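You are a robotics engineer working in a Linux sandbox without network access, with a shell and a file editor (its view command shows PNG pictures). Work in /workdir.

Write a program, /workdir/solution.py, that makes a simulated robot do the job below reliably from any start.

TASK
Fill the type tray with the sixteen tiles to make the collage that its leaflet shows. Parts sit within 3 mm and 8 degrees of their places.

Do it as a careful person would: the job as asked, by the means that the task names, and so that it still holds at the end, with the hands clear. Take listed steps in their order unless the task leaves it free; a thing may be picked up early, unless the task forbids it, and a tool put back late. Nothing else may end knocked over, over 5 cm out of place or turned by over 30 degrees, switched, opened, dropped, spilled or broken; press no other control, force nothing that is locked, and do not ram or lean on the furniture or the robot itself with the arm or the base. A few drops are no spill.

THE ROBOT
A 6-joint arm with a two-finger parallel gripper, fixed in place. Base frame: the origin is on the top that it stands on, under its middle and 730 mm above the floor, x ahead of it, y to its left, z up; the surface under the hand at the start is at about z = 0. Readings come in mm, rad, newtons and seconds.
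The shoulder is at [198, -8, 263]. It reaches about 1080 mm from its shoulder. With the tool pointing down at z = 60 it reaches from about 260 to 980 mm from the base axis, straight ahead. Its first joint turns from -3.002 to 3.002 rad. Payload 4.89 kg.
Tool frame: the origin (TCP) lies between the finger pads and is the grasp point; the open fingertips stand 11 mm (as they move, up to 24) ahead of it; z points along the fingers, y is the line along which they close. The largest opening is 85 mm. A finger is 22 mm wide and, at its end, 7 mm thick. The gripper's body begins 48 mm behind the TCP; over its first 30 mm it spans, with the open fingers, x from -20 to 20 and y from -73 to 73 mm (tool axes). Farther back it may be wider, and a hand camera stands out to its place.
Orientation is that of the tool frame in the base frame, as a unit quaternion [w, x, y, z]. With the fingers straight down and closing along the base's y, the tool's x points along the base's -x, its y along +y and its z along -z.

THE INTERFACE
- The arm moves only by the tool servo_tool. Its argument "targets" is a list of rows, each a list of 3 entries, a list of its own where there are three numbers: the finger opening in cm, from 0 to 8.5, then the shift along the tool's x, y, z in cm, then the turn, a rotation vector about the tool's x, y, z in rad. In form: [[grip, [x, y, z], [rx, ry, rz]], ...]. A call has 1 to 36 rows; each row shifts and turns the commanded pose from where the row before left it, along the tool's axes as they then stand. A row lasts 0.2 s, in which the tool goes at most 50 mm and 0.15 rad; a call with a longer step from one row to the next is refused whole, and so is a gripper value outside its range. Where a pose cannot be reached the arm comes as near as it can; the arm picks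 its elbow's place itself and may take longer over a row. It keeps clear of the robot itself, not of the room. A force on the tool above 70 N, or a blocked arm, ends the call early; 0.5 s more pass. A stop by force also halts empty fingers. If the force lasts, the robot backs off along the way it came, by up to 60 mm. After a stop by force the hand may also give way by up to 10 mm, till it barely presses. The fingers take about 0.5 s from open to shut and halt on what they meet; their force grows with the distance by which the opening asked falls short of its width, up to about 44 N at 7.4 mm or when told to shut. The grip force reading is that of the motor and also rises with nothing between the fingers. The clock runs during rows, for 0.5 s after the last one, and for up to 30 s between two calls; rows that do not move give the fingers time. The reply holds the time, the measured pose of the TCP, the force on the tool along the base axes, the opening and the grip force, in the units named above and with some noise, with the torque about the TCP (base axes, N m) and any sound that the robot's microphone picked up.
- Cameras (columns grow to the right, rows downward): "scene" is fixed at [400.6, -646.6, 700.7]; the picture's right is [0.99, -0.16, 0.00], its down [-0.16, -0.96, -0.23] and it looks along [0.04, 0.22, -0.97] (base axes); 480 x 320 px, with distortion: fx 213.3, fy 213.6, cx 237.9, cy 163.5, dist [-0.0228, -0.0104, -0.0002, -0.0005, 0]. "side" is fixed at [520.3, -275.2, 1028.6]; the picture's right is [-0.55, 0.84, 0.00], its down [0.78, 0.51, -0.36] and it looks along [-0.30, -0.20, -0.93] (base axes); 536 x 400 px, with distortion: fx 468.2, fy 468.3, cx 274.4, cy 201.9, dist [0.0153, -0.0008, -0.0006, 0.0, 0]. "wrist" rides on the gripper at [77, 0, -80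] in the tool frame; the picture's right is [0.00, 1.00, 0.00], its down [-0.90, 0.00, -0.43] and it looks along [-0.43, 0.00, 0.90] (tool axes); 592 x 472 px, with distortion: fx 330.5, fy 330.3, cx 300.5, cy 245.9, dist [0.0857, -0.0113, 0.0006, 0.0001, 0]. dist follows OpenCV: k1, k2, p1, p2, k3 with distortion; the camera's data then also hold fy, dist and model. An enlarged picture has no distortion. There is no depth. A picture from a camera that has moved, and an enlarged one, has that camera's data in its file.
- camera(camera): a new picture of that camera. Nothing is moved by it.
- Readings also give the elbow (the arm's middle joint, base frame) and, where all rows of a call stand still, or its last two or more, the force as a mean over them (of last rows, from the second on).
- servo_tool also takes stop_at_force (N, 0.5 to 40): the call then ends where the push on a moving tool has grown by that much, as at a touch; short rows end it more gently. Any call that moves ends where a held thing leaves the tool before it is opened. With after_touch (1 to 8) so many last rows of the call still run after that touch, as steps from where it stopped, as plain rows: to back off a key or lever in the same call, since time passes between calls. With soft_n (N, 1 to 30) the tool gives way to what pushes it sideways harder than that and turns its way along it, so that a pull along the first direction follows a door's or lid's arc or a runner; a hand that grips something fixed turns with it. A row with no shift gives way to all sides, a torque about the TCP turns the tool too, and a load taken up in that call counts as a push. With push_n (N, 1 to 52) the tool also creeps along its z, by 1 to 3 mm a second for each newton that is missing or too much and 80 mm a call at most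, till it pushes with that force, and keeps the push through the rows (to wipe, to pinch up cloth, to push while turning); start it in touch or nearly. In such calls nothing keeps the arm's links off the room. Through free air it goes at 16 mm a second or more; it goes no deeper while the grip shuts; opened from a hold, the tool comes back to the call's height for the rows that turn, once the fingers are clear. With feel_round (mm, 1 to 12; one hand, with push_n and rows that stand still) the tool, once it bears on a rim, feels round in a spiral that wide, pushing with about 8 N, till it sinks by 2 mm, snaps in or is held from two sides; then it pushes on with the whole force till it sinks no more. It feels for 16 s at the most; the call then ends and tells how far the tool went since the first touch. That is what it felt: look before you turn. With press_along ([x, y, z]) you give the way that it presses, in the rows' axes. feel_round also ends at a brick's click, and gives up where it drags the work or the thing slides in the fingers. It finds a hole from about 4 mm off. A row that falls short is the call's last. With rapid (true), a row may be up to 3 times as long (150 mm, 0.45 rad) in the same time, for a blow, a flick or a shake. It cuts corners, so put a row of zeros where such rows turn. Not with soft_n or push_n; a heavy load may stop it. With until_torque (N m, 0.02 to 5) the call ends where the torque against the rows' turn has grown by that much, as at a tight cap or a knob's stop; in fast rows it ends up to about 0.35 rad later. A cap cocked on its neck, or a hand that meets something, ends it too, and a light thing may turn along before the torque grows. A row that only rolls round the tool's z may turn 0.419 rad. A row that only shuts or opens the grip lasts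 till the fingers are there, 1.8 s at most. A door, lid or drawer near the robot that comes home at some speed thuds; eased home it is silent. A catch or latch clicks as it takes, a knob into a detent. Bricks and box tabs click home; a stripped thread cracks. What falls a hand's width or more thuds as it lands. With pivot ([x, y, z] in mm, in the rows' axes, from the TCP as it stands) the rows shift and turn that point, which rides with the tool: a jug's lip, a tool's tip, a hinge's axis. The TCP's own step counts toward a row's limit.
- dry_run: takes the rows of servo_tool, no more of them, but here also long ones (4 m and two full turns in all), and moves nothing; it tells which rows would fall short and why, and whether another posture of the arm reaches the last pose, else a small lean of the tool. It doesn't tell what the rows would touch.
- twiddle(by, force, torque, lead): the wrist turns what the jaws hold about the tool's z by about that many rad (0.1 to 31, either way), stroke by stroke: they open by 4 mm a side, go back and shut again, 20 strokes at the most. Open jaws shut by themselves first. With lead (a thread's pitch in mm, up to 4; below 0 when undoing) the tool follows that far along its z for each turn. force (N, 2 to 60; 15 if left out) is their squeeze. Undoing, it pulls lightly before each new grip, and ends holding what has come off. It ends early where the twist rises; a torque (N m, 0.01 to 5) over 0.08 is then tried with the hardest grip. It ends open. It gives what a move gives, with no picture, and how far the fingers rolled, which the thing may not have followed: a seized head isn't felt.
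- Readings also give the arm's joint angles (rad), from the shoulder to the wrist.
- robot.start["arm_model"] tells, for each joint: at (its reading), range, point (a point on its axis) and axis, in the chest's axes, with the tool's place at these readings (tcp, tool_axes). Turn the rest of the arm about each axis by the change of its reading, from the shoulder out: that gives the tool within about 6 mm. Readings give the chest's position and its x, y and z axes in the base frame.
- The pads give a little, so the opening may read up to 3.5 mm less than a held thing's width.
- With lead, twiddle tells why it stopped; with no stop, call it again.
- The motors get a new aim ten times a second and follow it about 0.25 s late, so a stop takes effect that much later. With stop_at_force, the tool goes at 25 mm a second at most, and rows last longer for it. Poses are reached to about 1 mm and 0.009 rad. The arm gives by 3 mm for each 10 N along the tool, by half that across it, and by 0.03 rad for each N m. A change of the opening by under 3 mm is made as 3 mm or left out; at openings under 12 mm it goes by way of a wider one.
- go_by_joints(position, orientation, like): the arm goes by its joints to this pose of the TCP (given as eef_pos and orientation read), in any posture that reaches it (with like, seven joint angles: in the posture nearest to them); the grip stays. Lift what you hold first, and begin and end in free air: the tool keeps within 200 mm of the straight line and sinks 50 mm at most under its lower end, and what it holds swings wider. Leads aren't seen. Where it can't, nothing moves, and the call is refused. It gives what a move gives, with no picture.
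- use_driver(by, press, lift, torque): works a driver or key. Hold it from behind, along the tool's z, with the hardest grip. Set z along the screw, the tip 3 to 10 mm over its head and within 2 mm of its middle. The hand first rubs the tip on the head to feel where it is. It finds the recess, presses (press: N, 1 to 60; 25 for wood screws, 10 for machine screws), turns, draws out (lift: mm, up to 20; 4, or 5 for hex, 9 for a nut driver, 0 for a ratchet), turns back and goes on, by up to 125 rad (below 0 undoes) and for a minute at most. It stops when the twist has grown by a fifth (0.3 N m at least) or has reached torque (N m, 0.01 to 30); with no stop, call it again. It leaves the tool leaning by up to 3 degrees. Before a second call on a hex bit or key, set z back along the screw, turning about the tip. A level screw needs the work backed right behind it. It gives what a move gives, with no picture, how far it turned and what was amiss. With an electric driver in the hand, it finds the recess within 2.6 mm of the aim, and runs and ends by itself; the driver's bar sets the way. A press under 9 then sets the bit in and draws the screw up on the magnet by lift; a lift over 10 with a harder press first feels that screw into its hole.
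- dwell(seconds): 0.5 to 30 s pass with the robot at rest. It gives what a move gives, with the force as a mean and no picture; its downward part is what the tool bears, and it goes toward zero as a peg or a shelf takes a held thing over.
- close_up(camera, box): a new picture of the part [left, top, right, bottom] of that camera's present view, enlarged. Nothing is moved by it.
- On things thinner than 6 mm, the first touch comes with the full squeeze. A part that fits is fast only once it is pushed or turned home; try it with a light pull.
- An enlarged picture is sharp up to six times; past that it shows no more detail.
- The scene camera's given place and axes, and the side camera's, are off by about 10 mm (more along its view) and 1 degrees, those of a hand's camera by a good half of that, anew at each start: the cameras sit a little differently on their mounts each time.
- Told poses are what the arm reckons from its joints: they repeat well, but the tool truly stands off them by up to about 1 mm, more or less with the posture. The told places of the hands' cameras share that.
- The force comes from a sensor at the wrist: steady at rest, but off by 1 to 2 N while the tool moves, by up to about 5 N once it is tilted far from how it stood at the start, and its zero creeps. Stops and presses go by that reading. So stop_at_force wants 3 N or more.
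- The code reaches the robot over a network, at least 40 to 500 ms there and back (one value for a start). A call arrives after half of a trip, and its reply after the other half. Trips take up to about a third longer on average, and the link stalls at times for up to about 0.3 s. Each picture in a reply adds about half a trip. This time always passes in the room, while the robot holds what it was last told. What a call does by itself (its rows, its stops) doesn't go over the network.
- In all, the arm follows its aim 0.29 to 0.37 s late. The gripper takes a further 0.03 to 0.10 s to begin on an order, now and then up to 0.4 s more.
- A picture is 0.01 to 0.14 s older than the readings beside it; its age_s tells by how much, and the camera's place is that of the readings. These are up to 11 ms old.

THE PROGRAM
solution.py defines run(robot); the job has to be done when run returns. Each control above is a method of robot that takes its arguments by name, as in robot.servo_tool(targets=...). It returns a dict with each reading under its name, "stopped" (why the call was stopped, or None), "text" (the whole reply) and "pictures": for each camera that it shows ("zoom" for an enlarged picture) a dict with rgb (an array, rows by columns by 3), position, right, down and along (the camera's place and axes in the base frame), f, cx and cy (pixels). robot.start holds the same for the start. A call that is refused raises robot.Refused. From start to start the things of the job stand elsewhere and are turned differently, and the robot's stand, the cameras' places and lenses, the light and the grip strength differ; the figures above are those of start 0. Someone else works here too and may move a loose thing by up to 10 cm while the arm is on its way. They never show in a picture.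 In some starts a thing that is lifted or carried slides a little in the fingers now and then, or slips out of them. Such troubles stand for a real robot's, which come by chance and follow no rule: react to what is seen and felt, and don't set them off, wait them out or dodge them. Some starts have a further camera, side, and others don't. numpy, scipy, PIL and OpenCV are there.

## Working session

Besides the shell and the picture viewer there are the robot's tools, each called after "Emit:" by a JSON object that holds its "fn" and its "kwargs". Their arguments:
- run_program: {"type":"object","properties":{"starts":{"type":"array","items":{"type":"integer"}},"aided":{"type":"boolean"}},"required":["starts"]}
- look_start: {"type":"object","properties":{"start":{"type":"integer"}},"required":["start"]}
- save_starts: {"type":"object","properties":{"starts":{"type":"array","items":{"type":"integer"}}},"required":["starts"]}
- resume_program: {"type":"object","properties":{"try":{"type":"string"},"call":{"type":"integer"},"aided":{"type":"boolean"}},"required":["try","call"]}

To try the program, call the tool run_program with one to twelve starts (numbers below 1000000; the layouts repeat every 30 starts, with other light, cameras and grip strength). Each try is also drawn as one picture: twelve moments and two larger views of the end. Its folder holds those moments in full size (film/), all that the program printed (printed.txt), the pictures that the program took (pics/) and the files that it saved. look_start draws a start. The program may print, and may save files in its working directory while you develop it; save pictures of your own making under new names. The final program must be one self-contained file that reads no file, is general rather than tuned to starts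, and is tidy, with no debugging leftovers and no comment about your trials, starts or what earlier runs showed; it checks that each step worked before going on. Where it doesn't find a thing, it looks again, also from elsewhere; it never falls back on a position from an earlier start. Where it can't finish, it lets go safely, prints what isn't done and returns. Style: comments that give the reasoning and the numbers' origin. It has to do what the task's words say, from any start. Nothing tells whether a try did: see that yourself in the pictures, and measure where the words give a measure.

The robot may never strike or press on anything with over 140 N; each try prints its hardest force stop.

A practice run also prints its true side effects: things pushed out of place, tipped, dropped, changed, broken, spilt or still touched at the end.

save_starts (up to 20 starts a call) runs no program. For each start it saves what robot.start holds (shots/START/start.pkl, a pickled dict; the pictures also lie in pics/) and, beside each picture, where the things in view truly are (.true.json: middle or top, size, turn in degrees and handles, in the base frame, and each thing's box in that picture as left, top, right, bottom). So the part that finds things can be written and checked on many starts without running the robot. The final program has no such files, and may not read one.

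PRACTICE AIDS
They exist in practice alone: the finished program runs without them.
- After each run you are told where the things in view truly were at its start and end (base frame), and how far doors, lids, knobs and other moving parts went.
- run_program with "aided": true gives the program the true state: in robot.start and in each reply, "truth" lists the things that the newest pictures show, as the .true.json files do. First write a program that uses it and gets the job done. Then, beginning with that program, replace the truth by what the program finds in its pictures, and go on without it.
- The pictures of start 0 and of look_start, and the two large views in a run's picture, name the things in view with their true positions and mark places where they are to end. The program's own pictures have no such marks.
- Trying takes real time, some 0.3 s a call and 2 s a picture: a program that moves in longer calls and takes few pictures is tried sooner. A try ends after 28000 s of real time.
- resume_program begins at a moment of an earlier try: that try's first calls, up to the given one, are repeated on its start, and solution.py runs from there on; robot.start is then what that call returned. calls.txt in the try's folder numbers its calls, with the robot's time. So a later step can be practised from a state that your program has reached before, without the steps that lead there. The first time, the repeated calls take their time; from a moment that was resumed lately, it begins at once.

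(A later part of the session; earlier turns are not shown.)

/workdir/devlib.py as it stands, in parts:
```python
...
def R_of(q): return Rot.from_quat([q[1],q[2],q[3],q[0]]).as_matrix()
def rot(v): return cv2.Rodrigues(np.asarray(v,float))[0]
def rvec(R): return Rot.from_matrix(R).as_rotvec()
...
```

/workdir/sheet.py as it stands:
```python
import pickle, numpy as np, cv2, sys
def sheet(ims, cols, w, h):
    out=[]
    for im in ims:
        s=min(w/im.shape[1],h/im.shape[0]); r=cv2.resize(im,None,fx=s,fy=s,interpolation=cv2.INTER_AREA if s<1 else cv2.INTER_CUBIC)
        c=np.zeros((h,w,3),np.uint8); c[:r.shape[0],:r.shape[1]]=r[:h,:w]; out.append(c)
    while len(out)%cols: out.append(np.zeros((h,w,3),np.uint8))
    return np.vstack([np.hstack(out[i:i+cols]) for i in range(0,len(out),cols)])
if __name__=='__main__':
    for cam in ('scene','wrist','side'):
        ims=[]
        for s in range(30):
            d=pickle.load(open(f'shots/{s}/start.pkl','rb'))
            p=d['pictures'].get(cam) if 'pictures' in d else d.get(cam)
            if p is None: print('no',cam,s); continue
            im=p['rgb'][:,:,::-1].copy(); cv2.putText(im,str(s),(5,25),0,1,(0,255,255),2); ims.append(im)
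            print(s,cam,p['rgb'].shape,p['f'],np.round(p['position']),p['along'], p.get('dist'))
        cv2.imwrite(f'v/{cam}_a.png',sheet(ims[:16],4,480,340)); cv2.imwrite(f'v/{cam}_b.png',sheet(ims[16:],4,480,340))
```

```bash
cd /workdir; head -2 runs/007_start0/printed.txt | cut -c1-330; python3 - <<'E'
import pickle, numpy as np, cv2, json, glob
from sheet import sheet
from devlib import *
L=pickle.load(open('runs/007_start0/log.pkl','rb'))
print([(i,l['tag']) for i,l in enumerate(L) if i==0 or L[i-1]['tag']!=l['tag']])
for l in L[:11:2]+L[30::8]:
    p=l['pic']; R=R_of(l['read']['orientation']); print(np.round(R.T@(p['position']-l['read']['eef_pos']),2), np.round(R.T@p['along'],4),np.round(R.T@p['right'],4))
g=lambda t:[l['pic']['rgb'][:,:,::-1] for l in L if l['tag']==t]
cv2.imwrite('v/a.png',sheet(g('room')[:6],3,592,476))
cv2.imwrite('v/b.png',sheet(g('trayz')[:4]+g('fingers')[3:5],3,592,476))
ims=[l['pic']['rgb'][:,:,::-1] for l in L if 'tile' in l['tag'] and l['tag'] not in('teal cog tile','cream cork tile')]
cv2.imwrite('v/c.png',sheet(ims,8,250,200))
E
```

```text
{'stopped': None, 'text': 'every row is in reach', 'every row is in reach': '', 'truth': [{'name': 'type tray', 'centre': [311.0, -450.0, 25.0], 'size': [250.0, 171.0, 25.0], 'yaw': -90.0, 'tilt': 0, 'foot_top_z': [12.0, 37.0]}, {'name': 'teal cog tile', 'centre': [257.0, -623.0, 26.0], 'size': [43.0, 43.0, 28.0], 'yaw': -33.0, 
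{'stopped': None, 'text': "would fall short: row 1 (row 1: the arm would meet the robot's body; short by 595.0 mm and 0.0 rad; another posture of the arm reaches the last pose)", 'would fall short': "row 1 (row 1: the arm would meet the robot's body; short by 595.0 mm and 0.0 rad; another posture of the arm reaches the last pose
[(0, 'tray'), (11, 'trayz'), (17, 'fingers'), (23, 'room'), (30, 'teal cog tile'), (34, 'cream cork tile'), (36, 'red domino tile'), (40, 'blue thimble tile'), (43, 'black star tile'), (46, 'pink knob tile'), (50, 'yellow bobbin tile'), (52, 'black finial tile'), (54, 'green reel tile'), (56, 'cream die tile'), (60, 'teal nut tile'), (63, 'blue domino tile'), (66, 'red thimble tile'), (70, 'cream cog tile'), (72, 'yellow knob tile'), (74, 'pink bobbin tile')]
[ 76.3   -0.35 -78.5 ] [-0.4299 -0.0025  0.9029] [-6.0e-04  1.0e+00  2.4e-03]
[ 76.1    0.74 -78.69] [-0.4329 -0.0012  0.9015] [-3.000e-04  9.999e-01  1.200e-03]
[ 77.37   1.08 -78.96] [-4.322e-01 -7.000e-04  9.018e-01] [-5.e-04  1.e+00  3.e-04]
[ 76.71   0.97 -78.69] [-0.4322 -0.      0.9018] [-3.e-04  1.e+00 -0.e+00]
[ 76.67  -1.03 -78.7 ] [-4.284e-01 -5.000e-04  9.035e-01] [4.000e-04 9.999e-01 6.000e-04]
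[ 75.26  -0.49 -79.47] [-0.4284 -0.0015  0.9036] [-3.0e-04  1.0e+00  1.6e-03]
[ 76.24   0.4  -79.17] [-4.326e-01 -8.000e-04  9.016e-01] [1.0000e-04 1.0001e+00 1.1000e-03]
[ 77.26   0.99 -79.06] [-0.4314 -0.0021  0.9022] [-0.0016  1.      0.0016]
[ 75.91   0.46 -79.2 ] [-0.4315 -0.001   0.9021] [-5.e-04  1.e+00  1.e-03]
[ 75.68   0.3  -79.3 ] [-0.4321 -0.001   0.9019] [-4.0000e-04  1.0001e+00  1.0000e-03]
[ 77.9    0.59 -78.96] [-0.4311  0.0019  0.9022] [-8.0000e-04  1.0001e+00 -2.5000e-03]
[ 75.95   0.46 -79.15] [-0.432  -0.0015  0.9019] [-5.0e-04  1.0e+00  1.5e-03]
```

View /workdir/v/a.png

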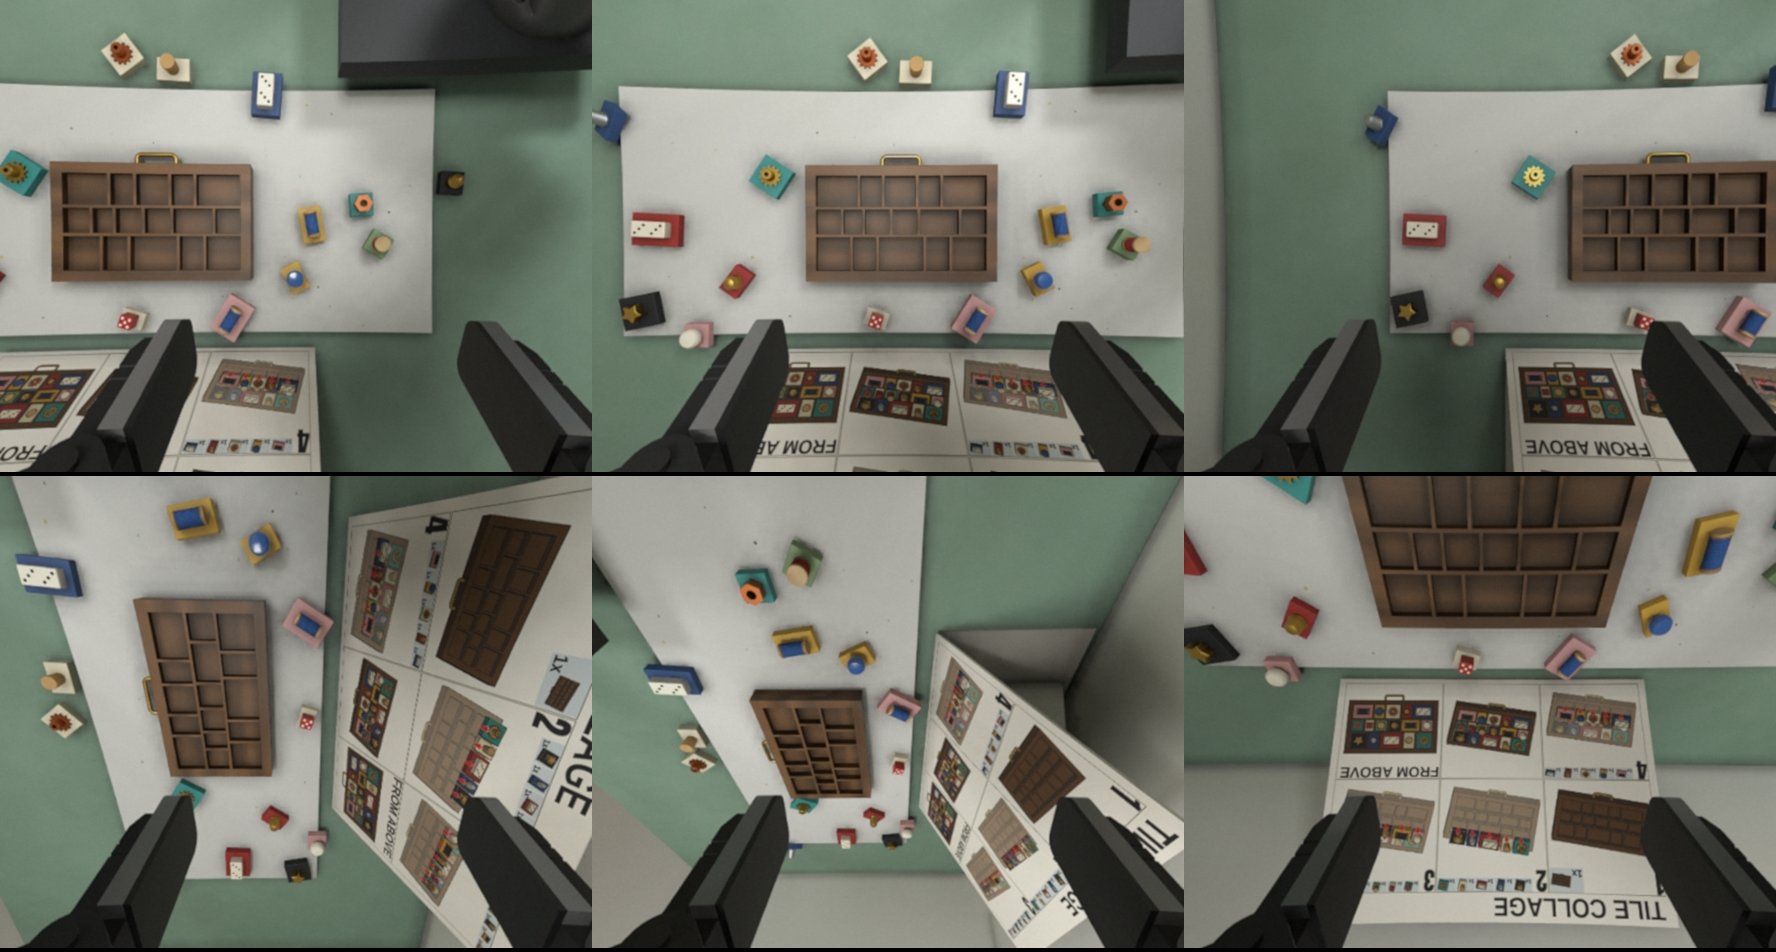

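View /workdir/v/b.png

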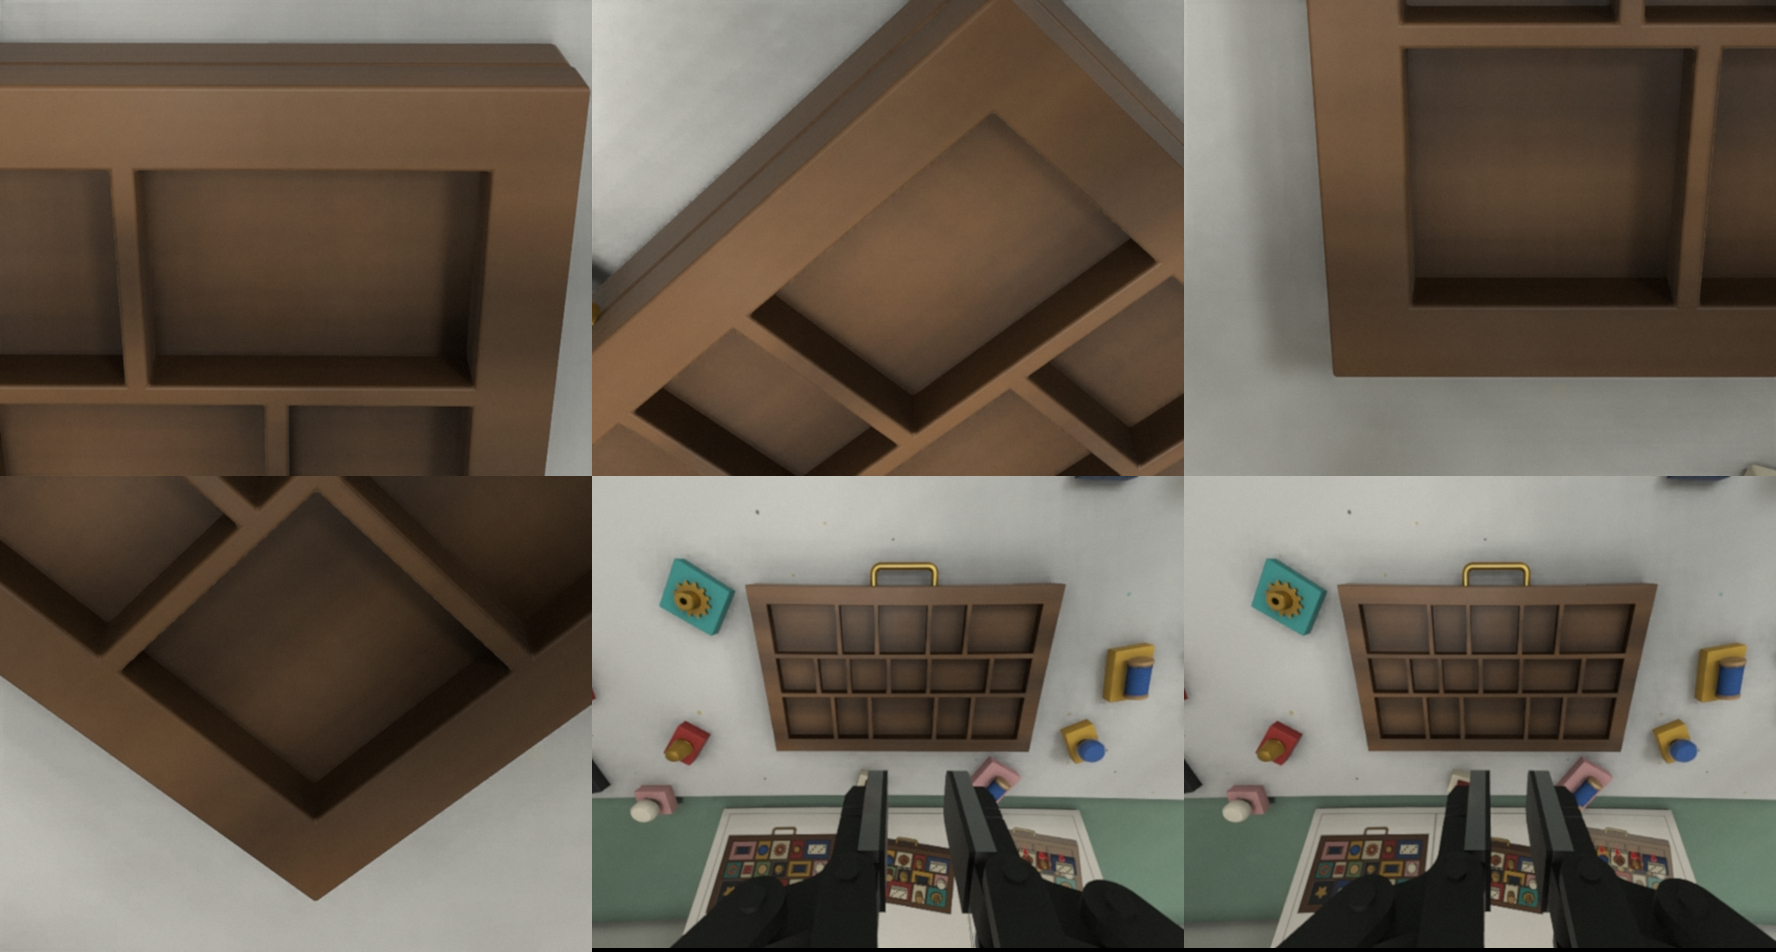

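View /workdir/v/c.png

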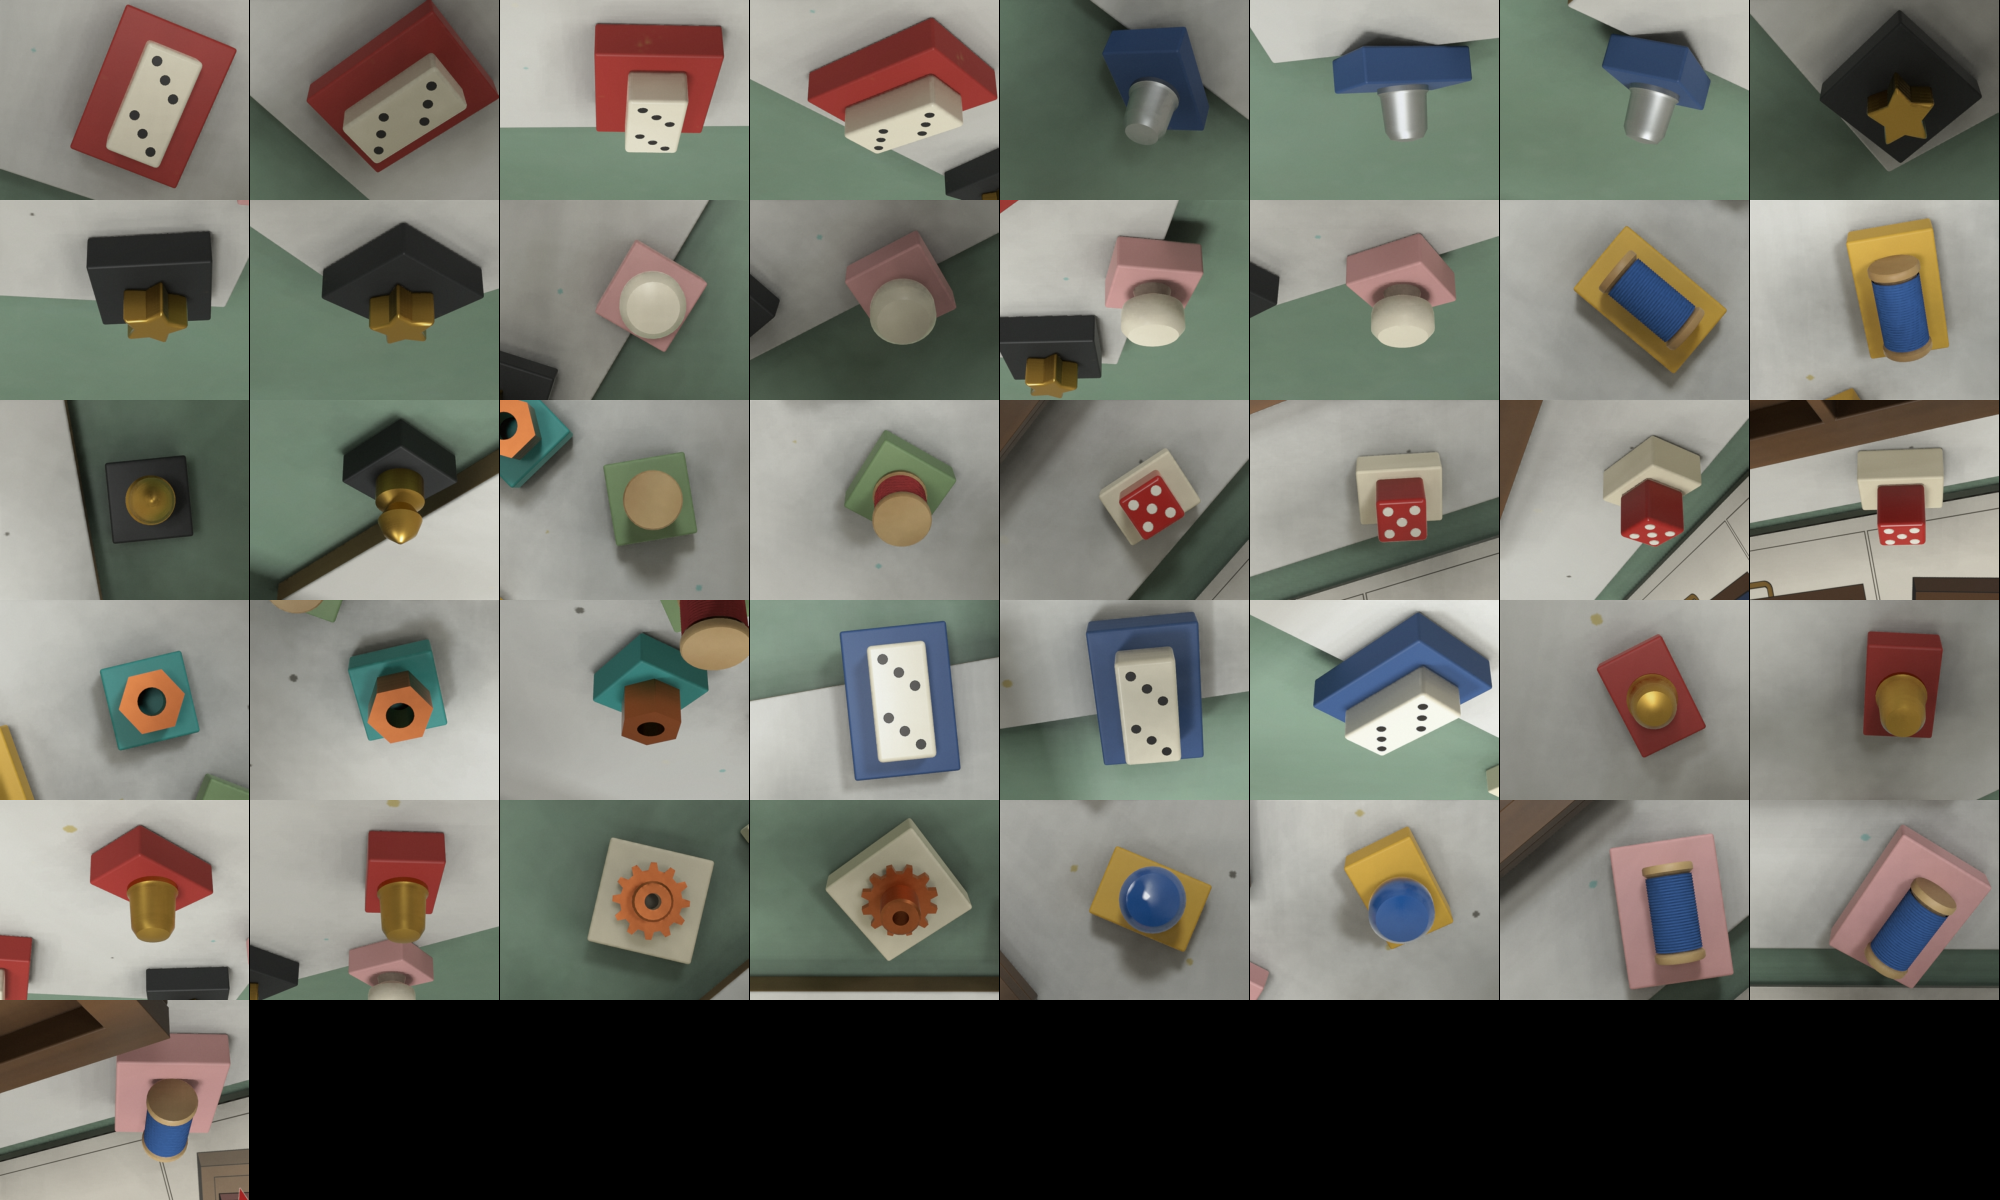

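```bash
cd /workdir; cat > vis0.py <<'E'
import numpy as np, cv2
from scipy.optimize import least_squares
from devlib import rot, rvec, R_of
def T_of(R,p):
    T=np.eye(4);T[:3,:3]=R;T[:3,3]=p;return T
def tw(x): return T_of(rot(x[3:6]),x[:3])
def app(T,P): return P@T[:3,:3].T+T[:3,3]
inv=np.linalg.inv
class View:
    def __init__(s,pic,off=0.0):
        s.rgb=pic['rgb']; s.img=cv2.GaussianBlur(np.sqrt(pic['rgb'].astype(np.float32)+8),(0,0),.7)
        R=np.array([pic['right'],pic['down'],pic['along']]).T; u,_,vt=np.linalg.svd(R); s.told=T_of(u@vt,pic['position']); s.T=s.told
        s.f=np.array([pic['f'],pic.get('fy',pic['f'])]); s.c=np.array([pic['cx'],pic['cy']])-off; s.d=np.array(pic.get('dist',np.zeros(5)))
    def pc(s,C):
        x=C[...,0]/C[...,2];y=C[...,1]/C[...,2];r=x*x+y*y;k1,k2,p1,p2,k3=s.d;g=1+r*(k1+r*k2)
        return np.stack([x*g+2*p1*x*y+p2*(r+2*x*x),y*g+p1*(r+2*y*y)+2*p2*x*y],-1)*s.f+s.c
    def proj(s,P,T=None): return s.pc(app(inv(s.T if T is None else T),P))
    def ray(s,uv):
        K=np.array([[s.f[0],0,s.c[0]],[0,s.f[1],s.c[1]],[0,0,1]]); xy=cv2.undistortPoints(np.array(uv,float).reshape(-1,1,2),K,s.d)[:,0]
        return np.c_[xy,np.ones(len(xy))]@s.T[:3,:3].T
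    def hit(s,uv,z):
        d=s.ray(uv); return s.T[:3,3]+d*((z-s.T[2,3])/d[:,2])[:,None]
ROWS=[(44,[44,30,58,30,44]),(32,[32,50,32,32,24,32]),(40,[56,28,40,28,54])]
def pockets():
    out=[];y=62
    for h,ws in ROWS:
        x=-111
        for w in ws: out.append((x+w/2,y-h/2,w,h)); x+=w+4
        y-=h+4
    return out
def rect(cx,cy,w,h,z,step=4,m=3):
    P=[];N=[]
    for n,l,d in (((1,0),h,w),((-1,0),h,w),((0,1),w,h),((0,-1),w,h)):
        for t in np.linspace(-l/2+m,l/2-m,int(l/step)): P.append([cx+n[0]*d/2+abs(n[1])*t,cy+n[1]*d/2+abs(n[0])*t,z]);N.append([*n,0])
    return np.array(P),np.array(N,float)
def tray_pts():
    r=[rect(*p,0) for p in pockets()]+[rect(0,0,250,152,0)]
    return np.vstack([a for a,b in r]),np.vstack([b for a,b in r]),np.concatenate([np.full(len(a),i) for i,(a,b) in enumerate(r)])
def measure(v,C,D,N,reach,signed=True):
    uv=v.pc(C); t=v.pc(C+D*.1)-uv; t/=np.linalg.norm(t,axis=1)[:,None]; n=np.c_[t[:,1],-t[:,0]]; n*=np.sign(((v.pc(C+N*.1)-uv)*n).sum(1))[:,None]
    s=np.arange(-reach-1,reach+1.1,.5); prof=0
    for k in (-2,-1,0,1,2):
        g=(uv[:,None]+n[:,None]*s[None,:,None]+k*t[:,None]).astype(np.float32); prof=prof+cv2.remap(v.img,g[...,0],g[...,1],cv2.INTER_LINEAR)/5
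    d=prof[:,2:]-prof[:,:-2]; e=d.mean(2) if signed else np.linalg.norm(d,axis=2); s=s[1:-1]
    i=e[:,1:-1].argmax(1)+1; r=np.arange(len(i)); a,b,c=e[r,i-1],e[r,i],e[r,i+1]
    o=s[i]+.5*np.clip((a-c)/(2*(a-2*b+c)-1e-9),-1,1); h,w=v.img.shape[:2]
    ok=(b>=a)&(b>=c)&(b>.08)&(uv[:,0]>reach+3)&(uv[:,0]<w-reach-3)&(uv[:,1]>reach+3)&(uv[:,1]<h-reach-3)&(prof.mean(2).min(1)>0)
    return uv+n*o[:,None],n,ok,o
E
cat > cal0.py <<'E'
import pickle,sys
from vis0 import *
np.set_printoptions(precision=3,suppress=True,linewidth=170)
L=pickle.load(open('runs/007_start0/log.pkl','rb'))
P,N,I=tray_pts(); D=np.cross(N,[0,0,1])
Tt=T_of(rot([0,0,-np.pi/2]),[320.5,-450,37])
def fit(v,M,reaches):
    for reach in reaches:
        C=app(M,P); q,n,ok,o=measure(v,C,D@M[:3,:3].T,N@M[:3,:3].T,reach)
        ok&=(I<16)|((C*(N@M[:3,:3].T)).sum(1)>0)
        f=lambda x:((v.pc(app(M@tw(x),P[ok]))-q[ok])*n[ok]).sum(1)
        r=least_squares(f,np.zeros(6),loss='cauchy',f_scale=max(.3,reach/6),x_scale=[1,1,1,.01,.01,.01]); M=M@tw(r.x)
    return M,r.fun,ok
for off in (0,.5):
  V=[View(l['pic'],off) for l in L[:17]]; Ms=[]
  for v in V[:11]:
    M0=inv(v.T)@Tt
    best=max((fit(v,M0@tw(np.array([dx,dy,0,0,0,0.])),[7,5,3,2]) for dx in(-5,0,5) for dy in(-5,0,5)),key=lambda r:(np.abs(r[1])<.4).sum()); Ms.append(best[0])
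    if off==0: print(best[2].sum(),np.median(np.abs(best[1])).round(3),(v.T@best[0])[:3,3])
  for name,tolds in (('cam',[v.told for v in V]),('tcp',[T_of(R_of(l['read']['orientation']),l['read']['eef_pos'])@T_of(np.array([[0,1,0],[-.9028,0,-.4301],[-.4301,0,.9028]]).T,[77,0,-80]) for l in L])):
    def f(x):
        out=[]
        for T,M in zip(tolds,Ms):
            E=inv(Tt@tw(x[6:]))@T@tw(x[:6])@M; out+=[E[:3,3],rvec(E[:3,:3])*100]
        return np.concatenate(out)
    r=least_squares(f,np.zeros(12)); print(off,name,r.x, np.std(r.fun.reshape(-1,6),0))
    if name=='cam': X=r.x
  print(f(X).reshape(-1,6)[:0])
  for v in V[11:]:
    v.T=v.told@tw(X[:6]); M0=inv(v.T)@Tt@tw(X[6:]); C=app(M0,P); q,n,ok,o=measure(v,C,D@M0[:3,:3].T,N@M0[:3,:3].T,7); ok&=(I<16)
    print([ (np.median(o[ok&(N@d>.5)])/v.f[0]*np.median(C[ok,2])).round(2) for d in ([1,0,0],[-1,0,0],[0,1,0],[0,-1,0])])
  pickle.dump((X,Tt@tw(X[6:])),open(f'cal0_{off}.pkl','wb'))
E
python3 cal0.py
```

```text
746 0.133 [ 316.709 -441.48    41.798]
795 0.308 [ 320.326 -441.739   43.496]
773 0.133 [ 325.318 -441.669   42.239]
761 0.187 [ 330.023 -447.499   42.989]
776 0.197 [ 330.185 -454.641   42.563]
799 0.294 [ 323.561 -459.493   42.998]
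804 0.164 [ 330.551 -446.018   42.175]
746 0.129 [ 315.494 -441.411   41.241]
786 0.135 [ 311.503 -448.091   41.828]
789 0.259 [ 312.05  -451.193   42.898]
787 0.328 [ 320.125 -441.571   43.481]
0 cam [-7.92  -0.923  8.444 -0.007 -0.004 -0.002  0.574  0.71  -2.332 -0.001 -0.002  0.001] [0.122 0.127 0.208 0.138 0.076 0.039]
0 tcp [-7.913 -1.062  8.777 -0.007 -0.004 -0.003 -0.281 -0.025 -1.517 -0.001  0.     0.002] [0.15  0.208 0.046 0.115 0.082 0.066]
[]
[np.float64(-0.37), np.float64(0.8), np.float64(0.39), np.float64(-0.08)]
[np.float64(0.36), np.float64(-0.06), np.float64(1.01), np.float64(-0.7)]
[np.float64(-0.07), np.float64(0.59), np.float64(0.59), np.float64(-0.18)]
[np.float64(-0.03), np.float64(0.11), np.float64(0.69), np.float64(-0.55)]
[np.float64(-0.34), np.float64(0.86), np.float64(0.38), np.float64(-0.2)]
[np.float64(0.34), np.float64(-0.1), np.float64(0.73), np.float64(-0.5)]
0.5 cam [-8.285 -1.216  8.541 -0.006 -0.004 -0.003  0.574  0.716 -2.372 -0.001 -0.002  0.002] [0.11  0.149 0.213 0.153 0.081 0.037]
0.5 tcp [-8.278 -1.355  8.873 -0.007 -0.004 -0.004 -0.282 -0.019 -1.556 -0.001  0.     0.003] [0.15  0.228 0.067 0.122 0.091 0.071]
[]
[np.float64(-0.16), np.float64(0.54), np.float64(0.18), np.float64(0.13)]
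[np.float64(0.27), np.float64(0.02), np.float64(0.68), np.float64(-0.38)]
[np.float64(0.32), np.float64(0.24), np.float64(0.25), np.float64(0.32)]
[np.float64(-0.03), np.float64(0.08), np.float64(0.23), np.float64(-0.09)]
[np.float64(-0.09), np.float64(0.56), np.float64(0.11), np.float64(0.08)]
[np.float64(0.29), np.float64(-0.1), np.float64(0.35), np.float64(-0.12)]
```

```bash
cd /workdir; cat > geo0.py <<'E'
import pickle,sys
from vis0 import *
from sheet import sheet
np.set_printoptions(precision=2,suppress=True,linewidth=170)
L=pickle.load(open('runs/007_start0/log.pkl','rb'))
NOM=T_of(np.array([[0,1,0],[-.9028,0,-.4301],[-.4301,0,.9028]]).T,[77,0,-80])
def lathe(*pr,n=32):
    a=np.arange(n)*2*np.pi/n
    return np.vstack([np.c_[r*np.cos(a),r*np.sin(a),np.full(n,z)] for r,z in zip(pr[::2],pr[1::2])])
def box(w,h,z0,z1,r=0): return np.array([[x*(w/2-r),y*(h/2-r),z] for x in(-1,1) for y in(-1,1) for z in(z0+r,z1-r)])
def prism(xy,z0,z1): return np.array([[x,y,z] for x,y in xy for z in (z0,z1)])
pol=lambda r,a:(r*np.cos(np.radians(a)),r*np.sin(np.radians(a)))
def orn(kind,p,t):
    if kind=='cog': return [(lathe(p[0],t,p[0],p[1]),None),(lathe(p[2],p[1],p[2],p[3]-.7,p[2]-.7,p[3]),0)]
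    if kind=='cork': return [(lathe(p[0],t,p[1],p[2]),0)]
    if kind=='domino' or kind=='die': return [(box(p[0],p[1],t-1,p[2],1),1)]
    if kind=='thimble': return [(lathe(p[0],t,p[0],p[1]),0),(lathe(p[2],p[1],p[3],p[4],p[5],p[6]),0)]
    if kind=='star': return [(prism([pol(p[0],90+72*k),pol(p[1],126+72*k),(0,0),pol(p[1],54+72*k)],t,p[2]),0) for k in range(5)]
    if kind=='knob': return [(lathe(p[0],t,p[1],p[2]),0),(lathe(p[1],p[2],p[3],p[4],p[3],p[5],p[6],p[7]),0)]
    if kind=='bobbin':
        f=lambda v:v[:,[2,0,1]]+[0,0,p[4]]
        return [(f(lathe(p[0],-p[1],p[0],p[1])),0),(f(lathe(p[2],p[1],p[2],p[3])),0),(f(lathe(p[2],-p[1],p[2],-p[3])),0)]
    if kind=='finial': return [(lathe(p[0],t,p[0],p[1],p[2],p[3]),0),(lathe(p[2],p[3],p[4],p[5],p[6],p[7],.5,p[8]),0)]
    if kind=='reel': return [(lathe(p[0],t,p[0],p[1]),0),(lathe(p[2],p[1],p[2],p[3]),0),(lathe(p[0],p[3],p[0],p[4]),0)]
    if kind=='nut': return [(prism([pol(p[0],90+60*k) for k in range(6)],t,p[1]),0)]
PAR=dict(cog=[14,15,7,28],cork=[8,9.5,33],domino=[40,20,26],die=[17,17,29.5],thimble=[9.5,14,8.7,7.5,30,6,33],star=[12.5,6,27],knob=[7,6,20,11.5,24,28,9,32],bobbin=[8,14,9,17,22],finial=[9,20,4,23,8,28,6,34,39],reel=[10,15,8,32,35],nut=[11.5,27])
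T={t['name']:t for t in L[0]['read'].get('truth',[])}
import json
T={t['name']:t for t in json.load(open('shots/0/pics/000_scene.true.json'))['things']}
T['pink bobbin tile']=dict(centre=[440,-355,27],yaw=-35,size=[53,39,31],tilt=0)
def parts(name,g):
    kind=name.split()[1]; w,h=T[name]['size'][:2]; d,t,r=g['base']
    return [(box(w+d,h+d,0,t,r),r)]+orn(kind,g[kind],t)
def contour(v,M,ps):
    cam=inv(M)[:3,3]; uv=[v.pc(app(M,p)) for p,r in ps]
    order=sorted(range(len(ps)),key=lambda i:(-round(abs(ps[i][0][:,2].mean()-cam[2])),-np.linalg.norm(ps[i][0].mean(0)-cam)))
    lab=np.full(v.img.shape[:2],255,np.uint8); H={}
    for i in order:
        H[i]=cv2.convexHull(uv[i].astype(np.float32),returnPoints=False)[:,0]; cv2.fillConvexPoly(lab,np.round(uv[i][H[i]]).astype(np.int32),i)
    out=[]
    for i,(p,r) in enumerate(ps):
        if r is None: continue
        E=[(a,b,1) for a,b in zip(H[i],np.roll(H[i],-1))]
        if i==0:
            for a in range(8):
                for k in (1,2,4):
                    b=a|k
                    if b==a: continue
                    vis=[np.sign(p[a]-p.mean(0))[j]*(cam-p[a])[j]/np.linalg.norm(cam-p[a]) for j in range(3) if (4>>j)!=k]
                    if min(vis)>.15: E.append((a,b,0))
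        for a,b,sil in E:
            l=np.linalg.norm(uv[i][a]-uv[i][b]); n=max(1,int(l/9))
            for f in (np.arange(n)+.5)/n:
                P=p[a]*(1-f)+p[b]*f; d=p[b]-p[a]; d/=np.linalg.norm(d)
                if i==0 and min(f,1-f)*np.linalg.norm(p[b]-p[a])<1: continue
                if sil:
                    N=np.cross(d,cam-P); N/=np.linalg.norm(N); N*=np.sign(N@(P-p.mean(0)))
                else: N=np.sign(P-p.mean(0))*(np.abs(d)<.5)*.707
                u=v.pc(app(M,np.array([P-N*.6,P+N*(r+.8)]))).round().astype(int)
                if u.min()<0 or u[:,0].max()>=lab.shape[1] or u[:,1].max()>=lab.shape[0]: continue
                if lab[u[0,1],u[0,0]]!=i: continue
                o=lab[u[1,1],u[1,0]]
                if sil and o!=255 and (order.index(o)>order.index(i) or (o>0 and i>0 and len(ps)==6)): continue
                out.append((i,a,b,f,N,d,sil))
    return out
def pts(c,ps): return np.array([ps[i][0][a]*(1-f)+ps[i][0][b]*f+N*ps[i][1] for i,a,b,f,N,d,s in c])
if __name__=='__main__':
  g={k:np.array(v,float) for k,v in PAR.items()}; g['base']=np.array([0,12,.7])
  X=np.array([-8.28,-1.355,8.2,-.007,-.004,-.004]); ims=[]
  res={}
  for name in [n for n in T if 'tile' in n]:
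    ls=[l for l in L if l['tag']==name]; V=[View(l['pic'],.5) for l in ls]
    for v,l in zip(V,ls): v.T=T_of(v.told[:3,:3],np.array(l['read']['eef_pos'])+v.told[:3,:3]@NOM[:3,:3].T@NOM[:3,3])@tw(X)
    t=T[name]; kind=name.split()[1]; best=None
    inits=[T_of(rot([0,0,np.radians(t['yaw'])]),np.array(t['centre'])-[0,0,t['size'][2]/2+1])]
    if name=='pink bobbin tile':
        c=V[0].hit([[395,265]],32)[0]; inits=[T_of(rot([0,0,np.radians(y)]),[c[0],c[1],11]) for y in range(-60,-10,5)]
    if t['tilt']:
        inits=[]
        for a in range(0,360,30):
            R=rot(np.radians(25)*np.array([*pol(1,a),0]))@rot([0,0,np.radians(t['yaw'])]); inits.append(T_of(R,t['centre']-R@[0,0,16.5]))
    for W in inits:
      Ms=[inv(v.T)@W for v in V]
      for reach in (22,14,8,5):
        ps=parts(name,g); data=[]
        for v in V:
            M=inv(v.T)@W; c=contour(v,M,ps); P=pts(c,ps); R=M[:3,:3]
            q,n,ok,o=measure(v,app(M,P),np.array([x[5] for x in c])@R.T,np.array([x[4] for x in c])@R.T+1e-3,reach,False); data.append((P[ok],q[ok],n[ok],np.array([1 if x[0]==0 else .4 for x in c])[ok]))
        r=least_squares(lambda x:np.concatenate([((v.proj(app(W@tw(x),P))-q)*n).sum(1)*w for v,(P,q,n,w) in zip(V,data)]),np.zeros(6),loss='cauchy',f_scale=reach/4); W=W@tw(r.x)
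      sc=(np.abs(r.fun)<1.5).sum()
      if best is None or sc>best[0]: best=sc,W
    W=best[1]; dx=np.zeros((len(V),2)); gg={k:v.copy() for k,v in g.items()}
    for reach in (14,10,6,4):
        ps=parts(name,gg); data=[]
        for v,d in zip(V,dx):
            M=T_of(np.eye(3),[*d,0])@inv(v.T)@W; c=contour(v,M,ps); R=M[:3,:3]
            q,n,ok,o=measure(v,app(M,pts(c,ps)),np.array([x[5] for x in c])@R.T,np.array([x[4] for x in c])@R.T+1e-3,reach,False); data.append(([x for x,k in zip(c,ok) if k],q[ok],n[ok]))
        k=len(g[kind])
        def f(x):
            h=dict(g); h['base']=x[6:9]; h[kind]=x[9:9+k]; ps=parts(name,h); d=x[9+k:].reshape(-1,2)
            return np.concatenate([((v.pc(app(inv(v.T)@W@tw(x[:6]),pts(c,ps))+[*e,0])-q)*n).sum(1) for v,(c,q,n),e in zip(V,data,d)]+[(x[9:9+k]-g[kind])*.5,(x[6:9]-g['base'])*.5,d.ravel()*1])
        r=least_squares(f,np.r_[np.zeros(6),gg['base'],gg[kind],dx.ravel()],loss='cauchy',f_scale=reach/4,max_nfev=12); W=W@tw(r.x[:6]); gg['base']=r.x[6:9]; gg[kind]=r.x[9:9+k]; dx=r.x[9+k:].reshape(-1,2)
    print(name,W[:3,3],np.degrees(np.arccos(W[2,2])).round(1),'base',gg['base'],gg[kind],'rms',np.median(np.abs(r.fun)).round(2),np.abs(dx).max().round(2))
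    res[name]=W
    v=V[-1]; im=cv2.resize(v.rgb[:,:,::-1],None,fx=1,fy=1); ps=parts(name,gg); M=T_of(np.eye(3),[*dx[-1],0])@inv(v.T)@W
    for u in v.pc(app(M,pts(contour(v,M,ps),ps))): cv2.circle(im,tuple(u.round().astype(int)),1,(255,0,255),-1)
    u=v.pc(app(M,np.array([[0,0,18.]])))[0].astype(int); ims.append(im[max(0,u[1]-170):u[1]+170,max(0,u[0]-200):u[0]+200])
  cv2.imwrite('v/a.png',sheet(ims,4,400,340)); pickle.dump(res,open('poses0.pkl','wb'))
E
time python3 geo0.py
```

```text
teal cog tile [ 257.74 -622.28   11.61] 0.5 base [-0.29 12.6   0.29] [14.   16.07  6.95 27.99] rms 0.34 0.78
cream cork tile [ 114.91 -430.21   -0.36] 0.2 base [ 0.17 11.8   0.17] [ 7.88  9.53 31.76] rms 0.06 0.47
red domino tile [ 327.66 -770.62    9.93] 0.4 base [ 0.17 14.86  2.72] [39.88 19.9  26.93] rms 0.29 1.13
blue thimble tile [ 187.73 -828.83    8.06] 24.3 base [ 1.05 13.17  1.79] [ 8.84 15.12  9.01  7.8  29.57  6.2  32.38] rms 0.52 2.79
black star tile [ 434.95 -791.69    9.89] 0.0 base [ 0.17 13.76  1.46] [12.31  6.73 26.95] rms 0.43 1.12
pink knob tile [ 468.62 -719.92   11.92] 0.3 base [-0.19 12.21 -0.01] [ 7.59  3.17 19.59 11.45 20.28 28.06  9.03 30.98] rms 0.41 0.38
yellow bobbin tile [ 321.8  -244.99   12.26] 0.2 base [-0.05 12.1   0.71] [ 8.27 13.03  8.54 16.98 21.12] rms 0.19 0.29
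black finial tile [264.55 -55.13   4.41] 0.4 base [-0.87 12.64  0.38] [ 8.76 21.88  5.01 24.71  8.04 29.77  5.99 34.44 38.78] rms 0.19 3.86
green reel tile [ 347.62 -154.98   11.98] 0.8 base [-0.07 12.21  0.34] [ 9.84 16.29  9.38 30.73 33.88] rms 0.3 0.34
cream die tile [ 448.83 -483.65   11.05] 0.4 base [ 0.12 12.22  0.33] [16.58 16.73 29.62] rms 0.31 0.79
teal nut tile [ 294.48 -177.92   11.  ] 0.2 base [ 0.07 13.27  1.16] [11.62 27.16] rms 0.19 0.53
blue domino tile [ 151.48 -302.72   12.27] 0.1 base [-0.19 14.12  2.19] [39.65 19.92 26.2 ] rms 0.21 2.68
red thimble tile [ 400.46 -671.49    9.49] 0.4 base [ 0.15 13.78  0.89] [ 9.69 15.55  9.65  7.72 30.17  5.94 32.98] rms 0.28 2.51
cream cog tile [  98.   -495.28    0.25] 0.2 base [ 0.03 11.94  0.39] [14.   13.4   6.18 29.29] rms 0.08 0.34
yellow knob tile [ 394.04 -266.87   12.22] 0.1 base [ 0.02 11.82  0.53] [ 7.    6.   20.   11.53 20.64 27.51  8.99 31.87] rms 0.1 0.22
pink bobbin tile [ 449.64 -351.65   11.56] 0.5 base [-0.22 12.42 -0.19] [ 8.29 13.31  8.83 16.91 21.57] rms 0.31 1.16
real	0m42.127s
user	0m58.866s
sys	0m0.327s
```

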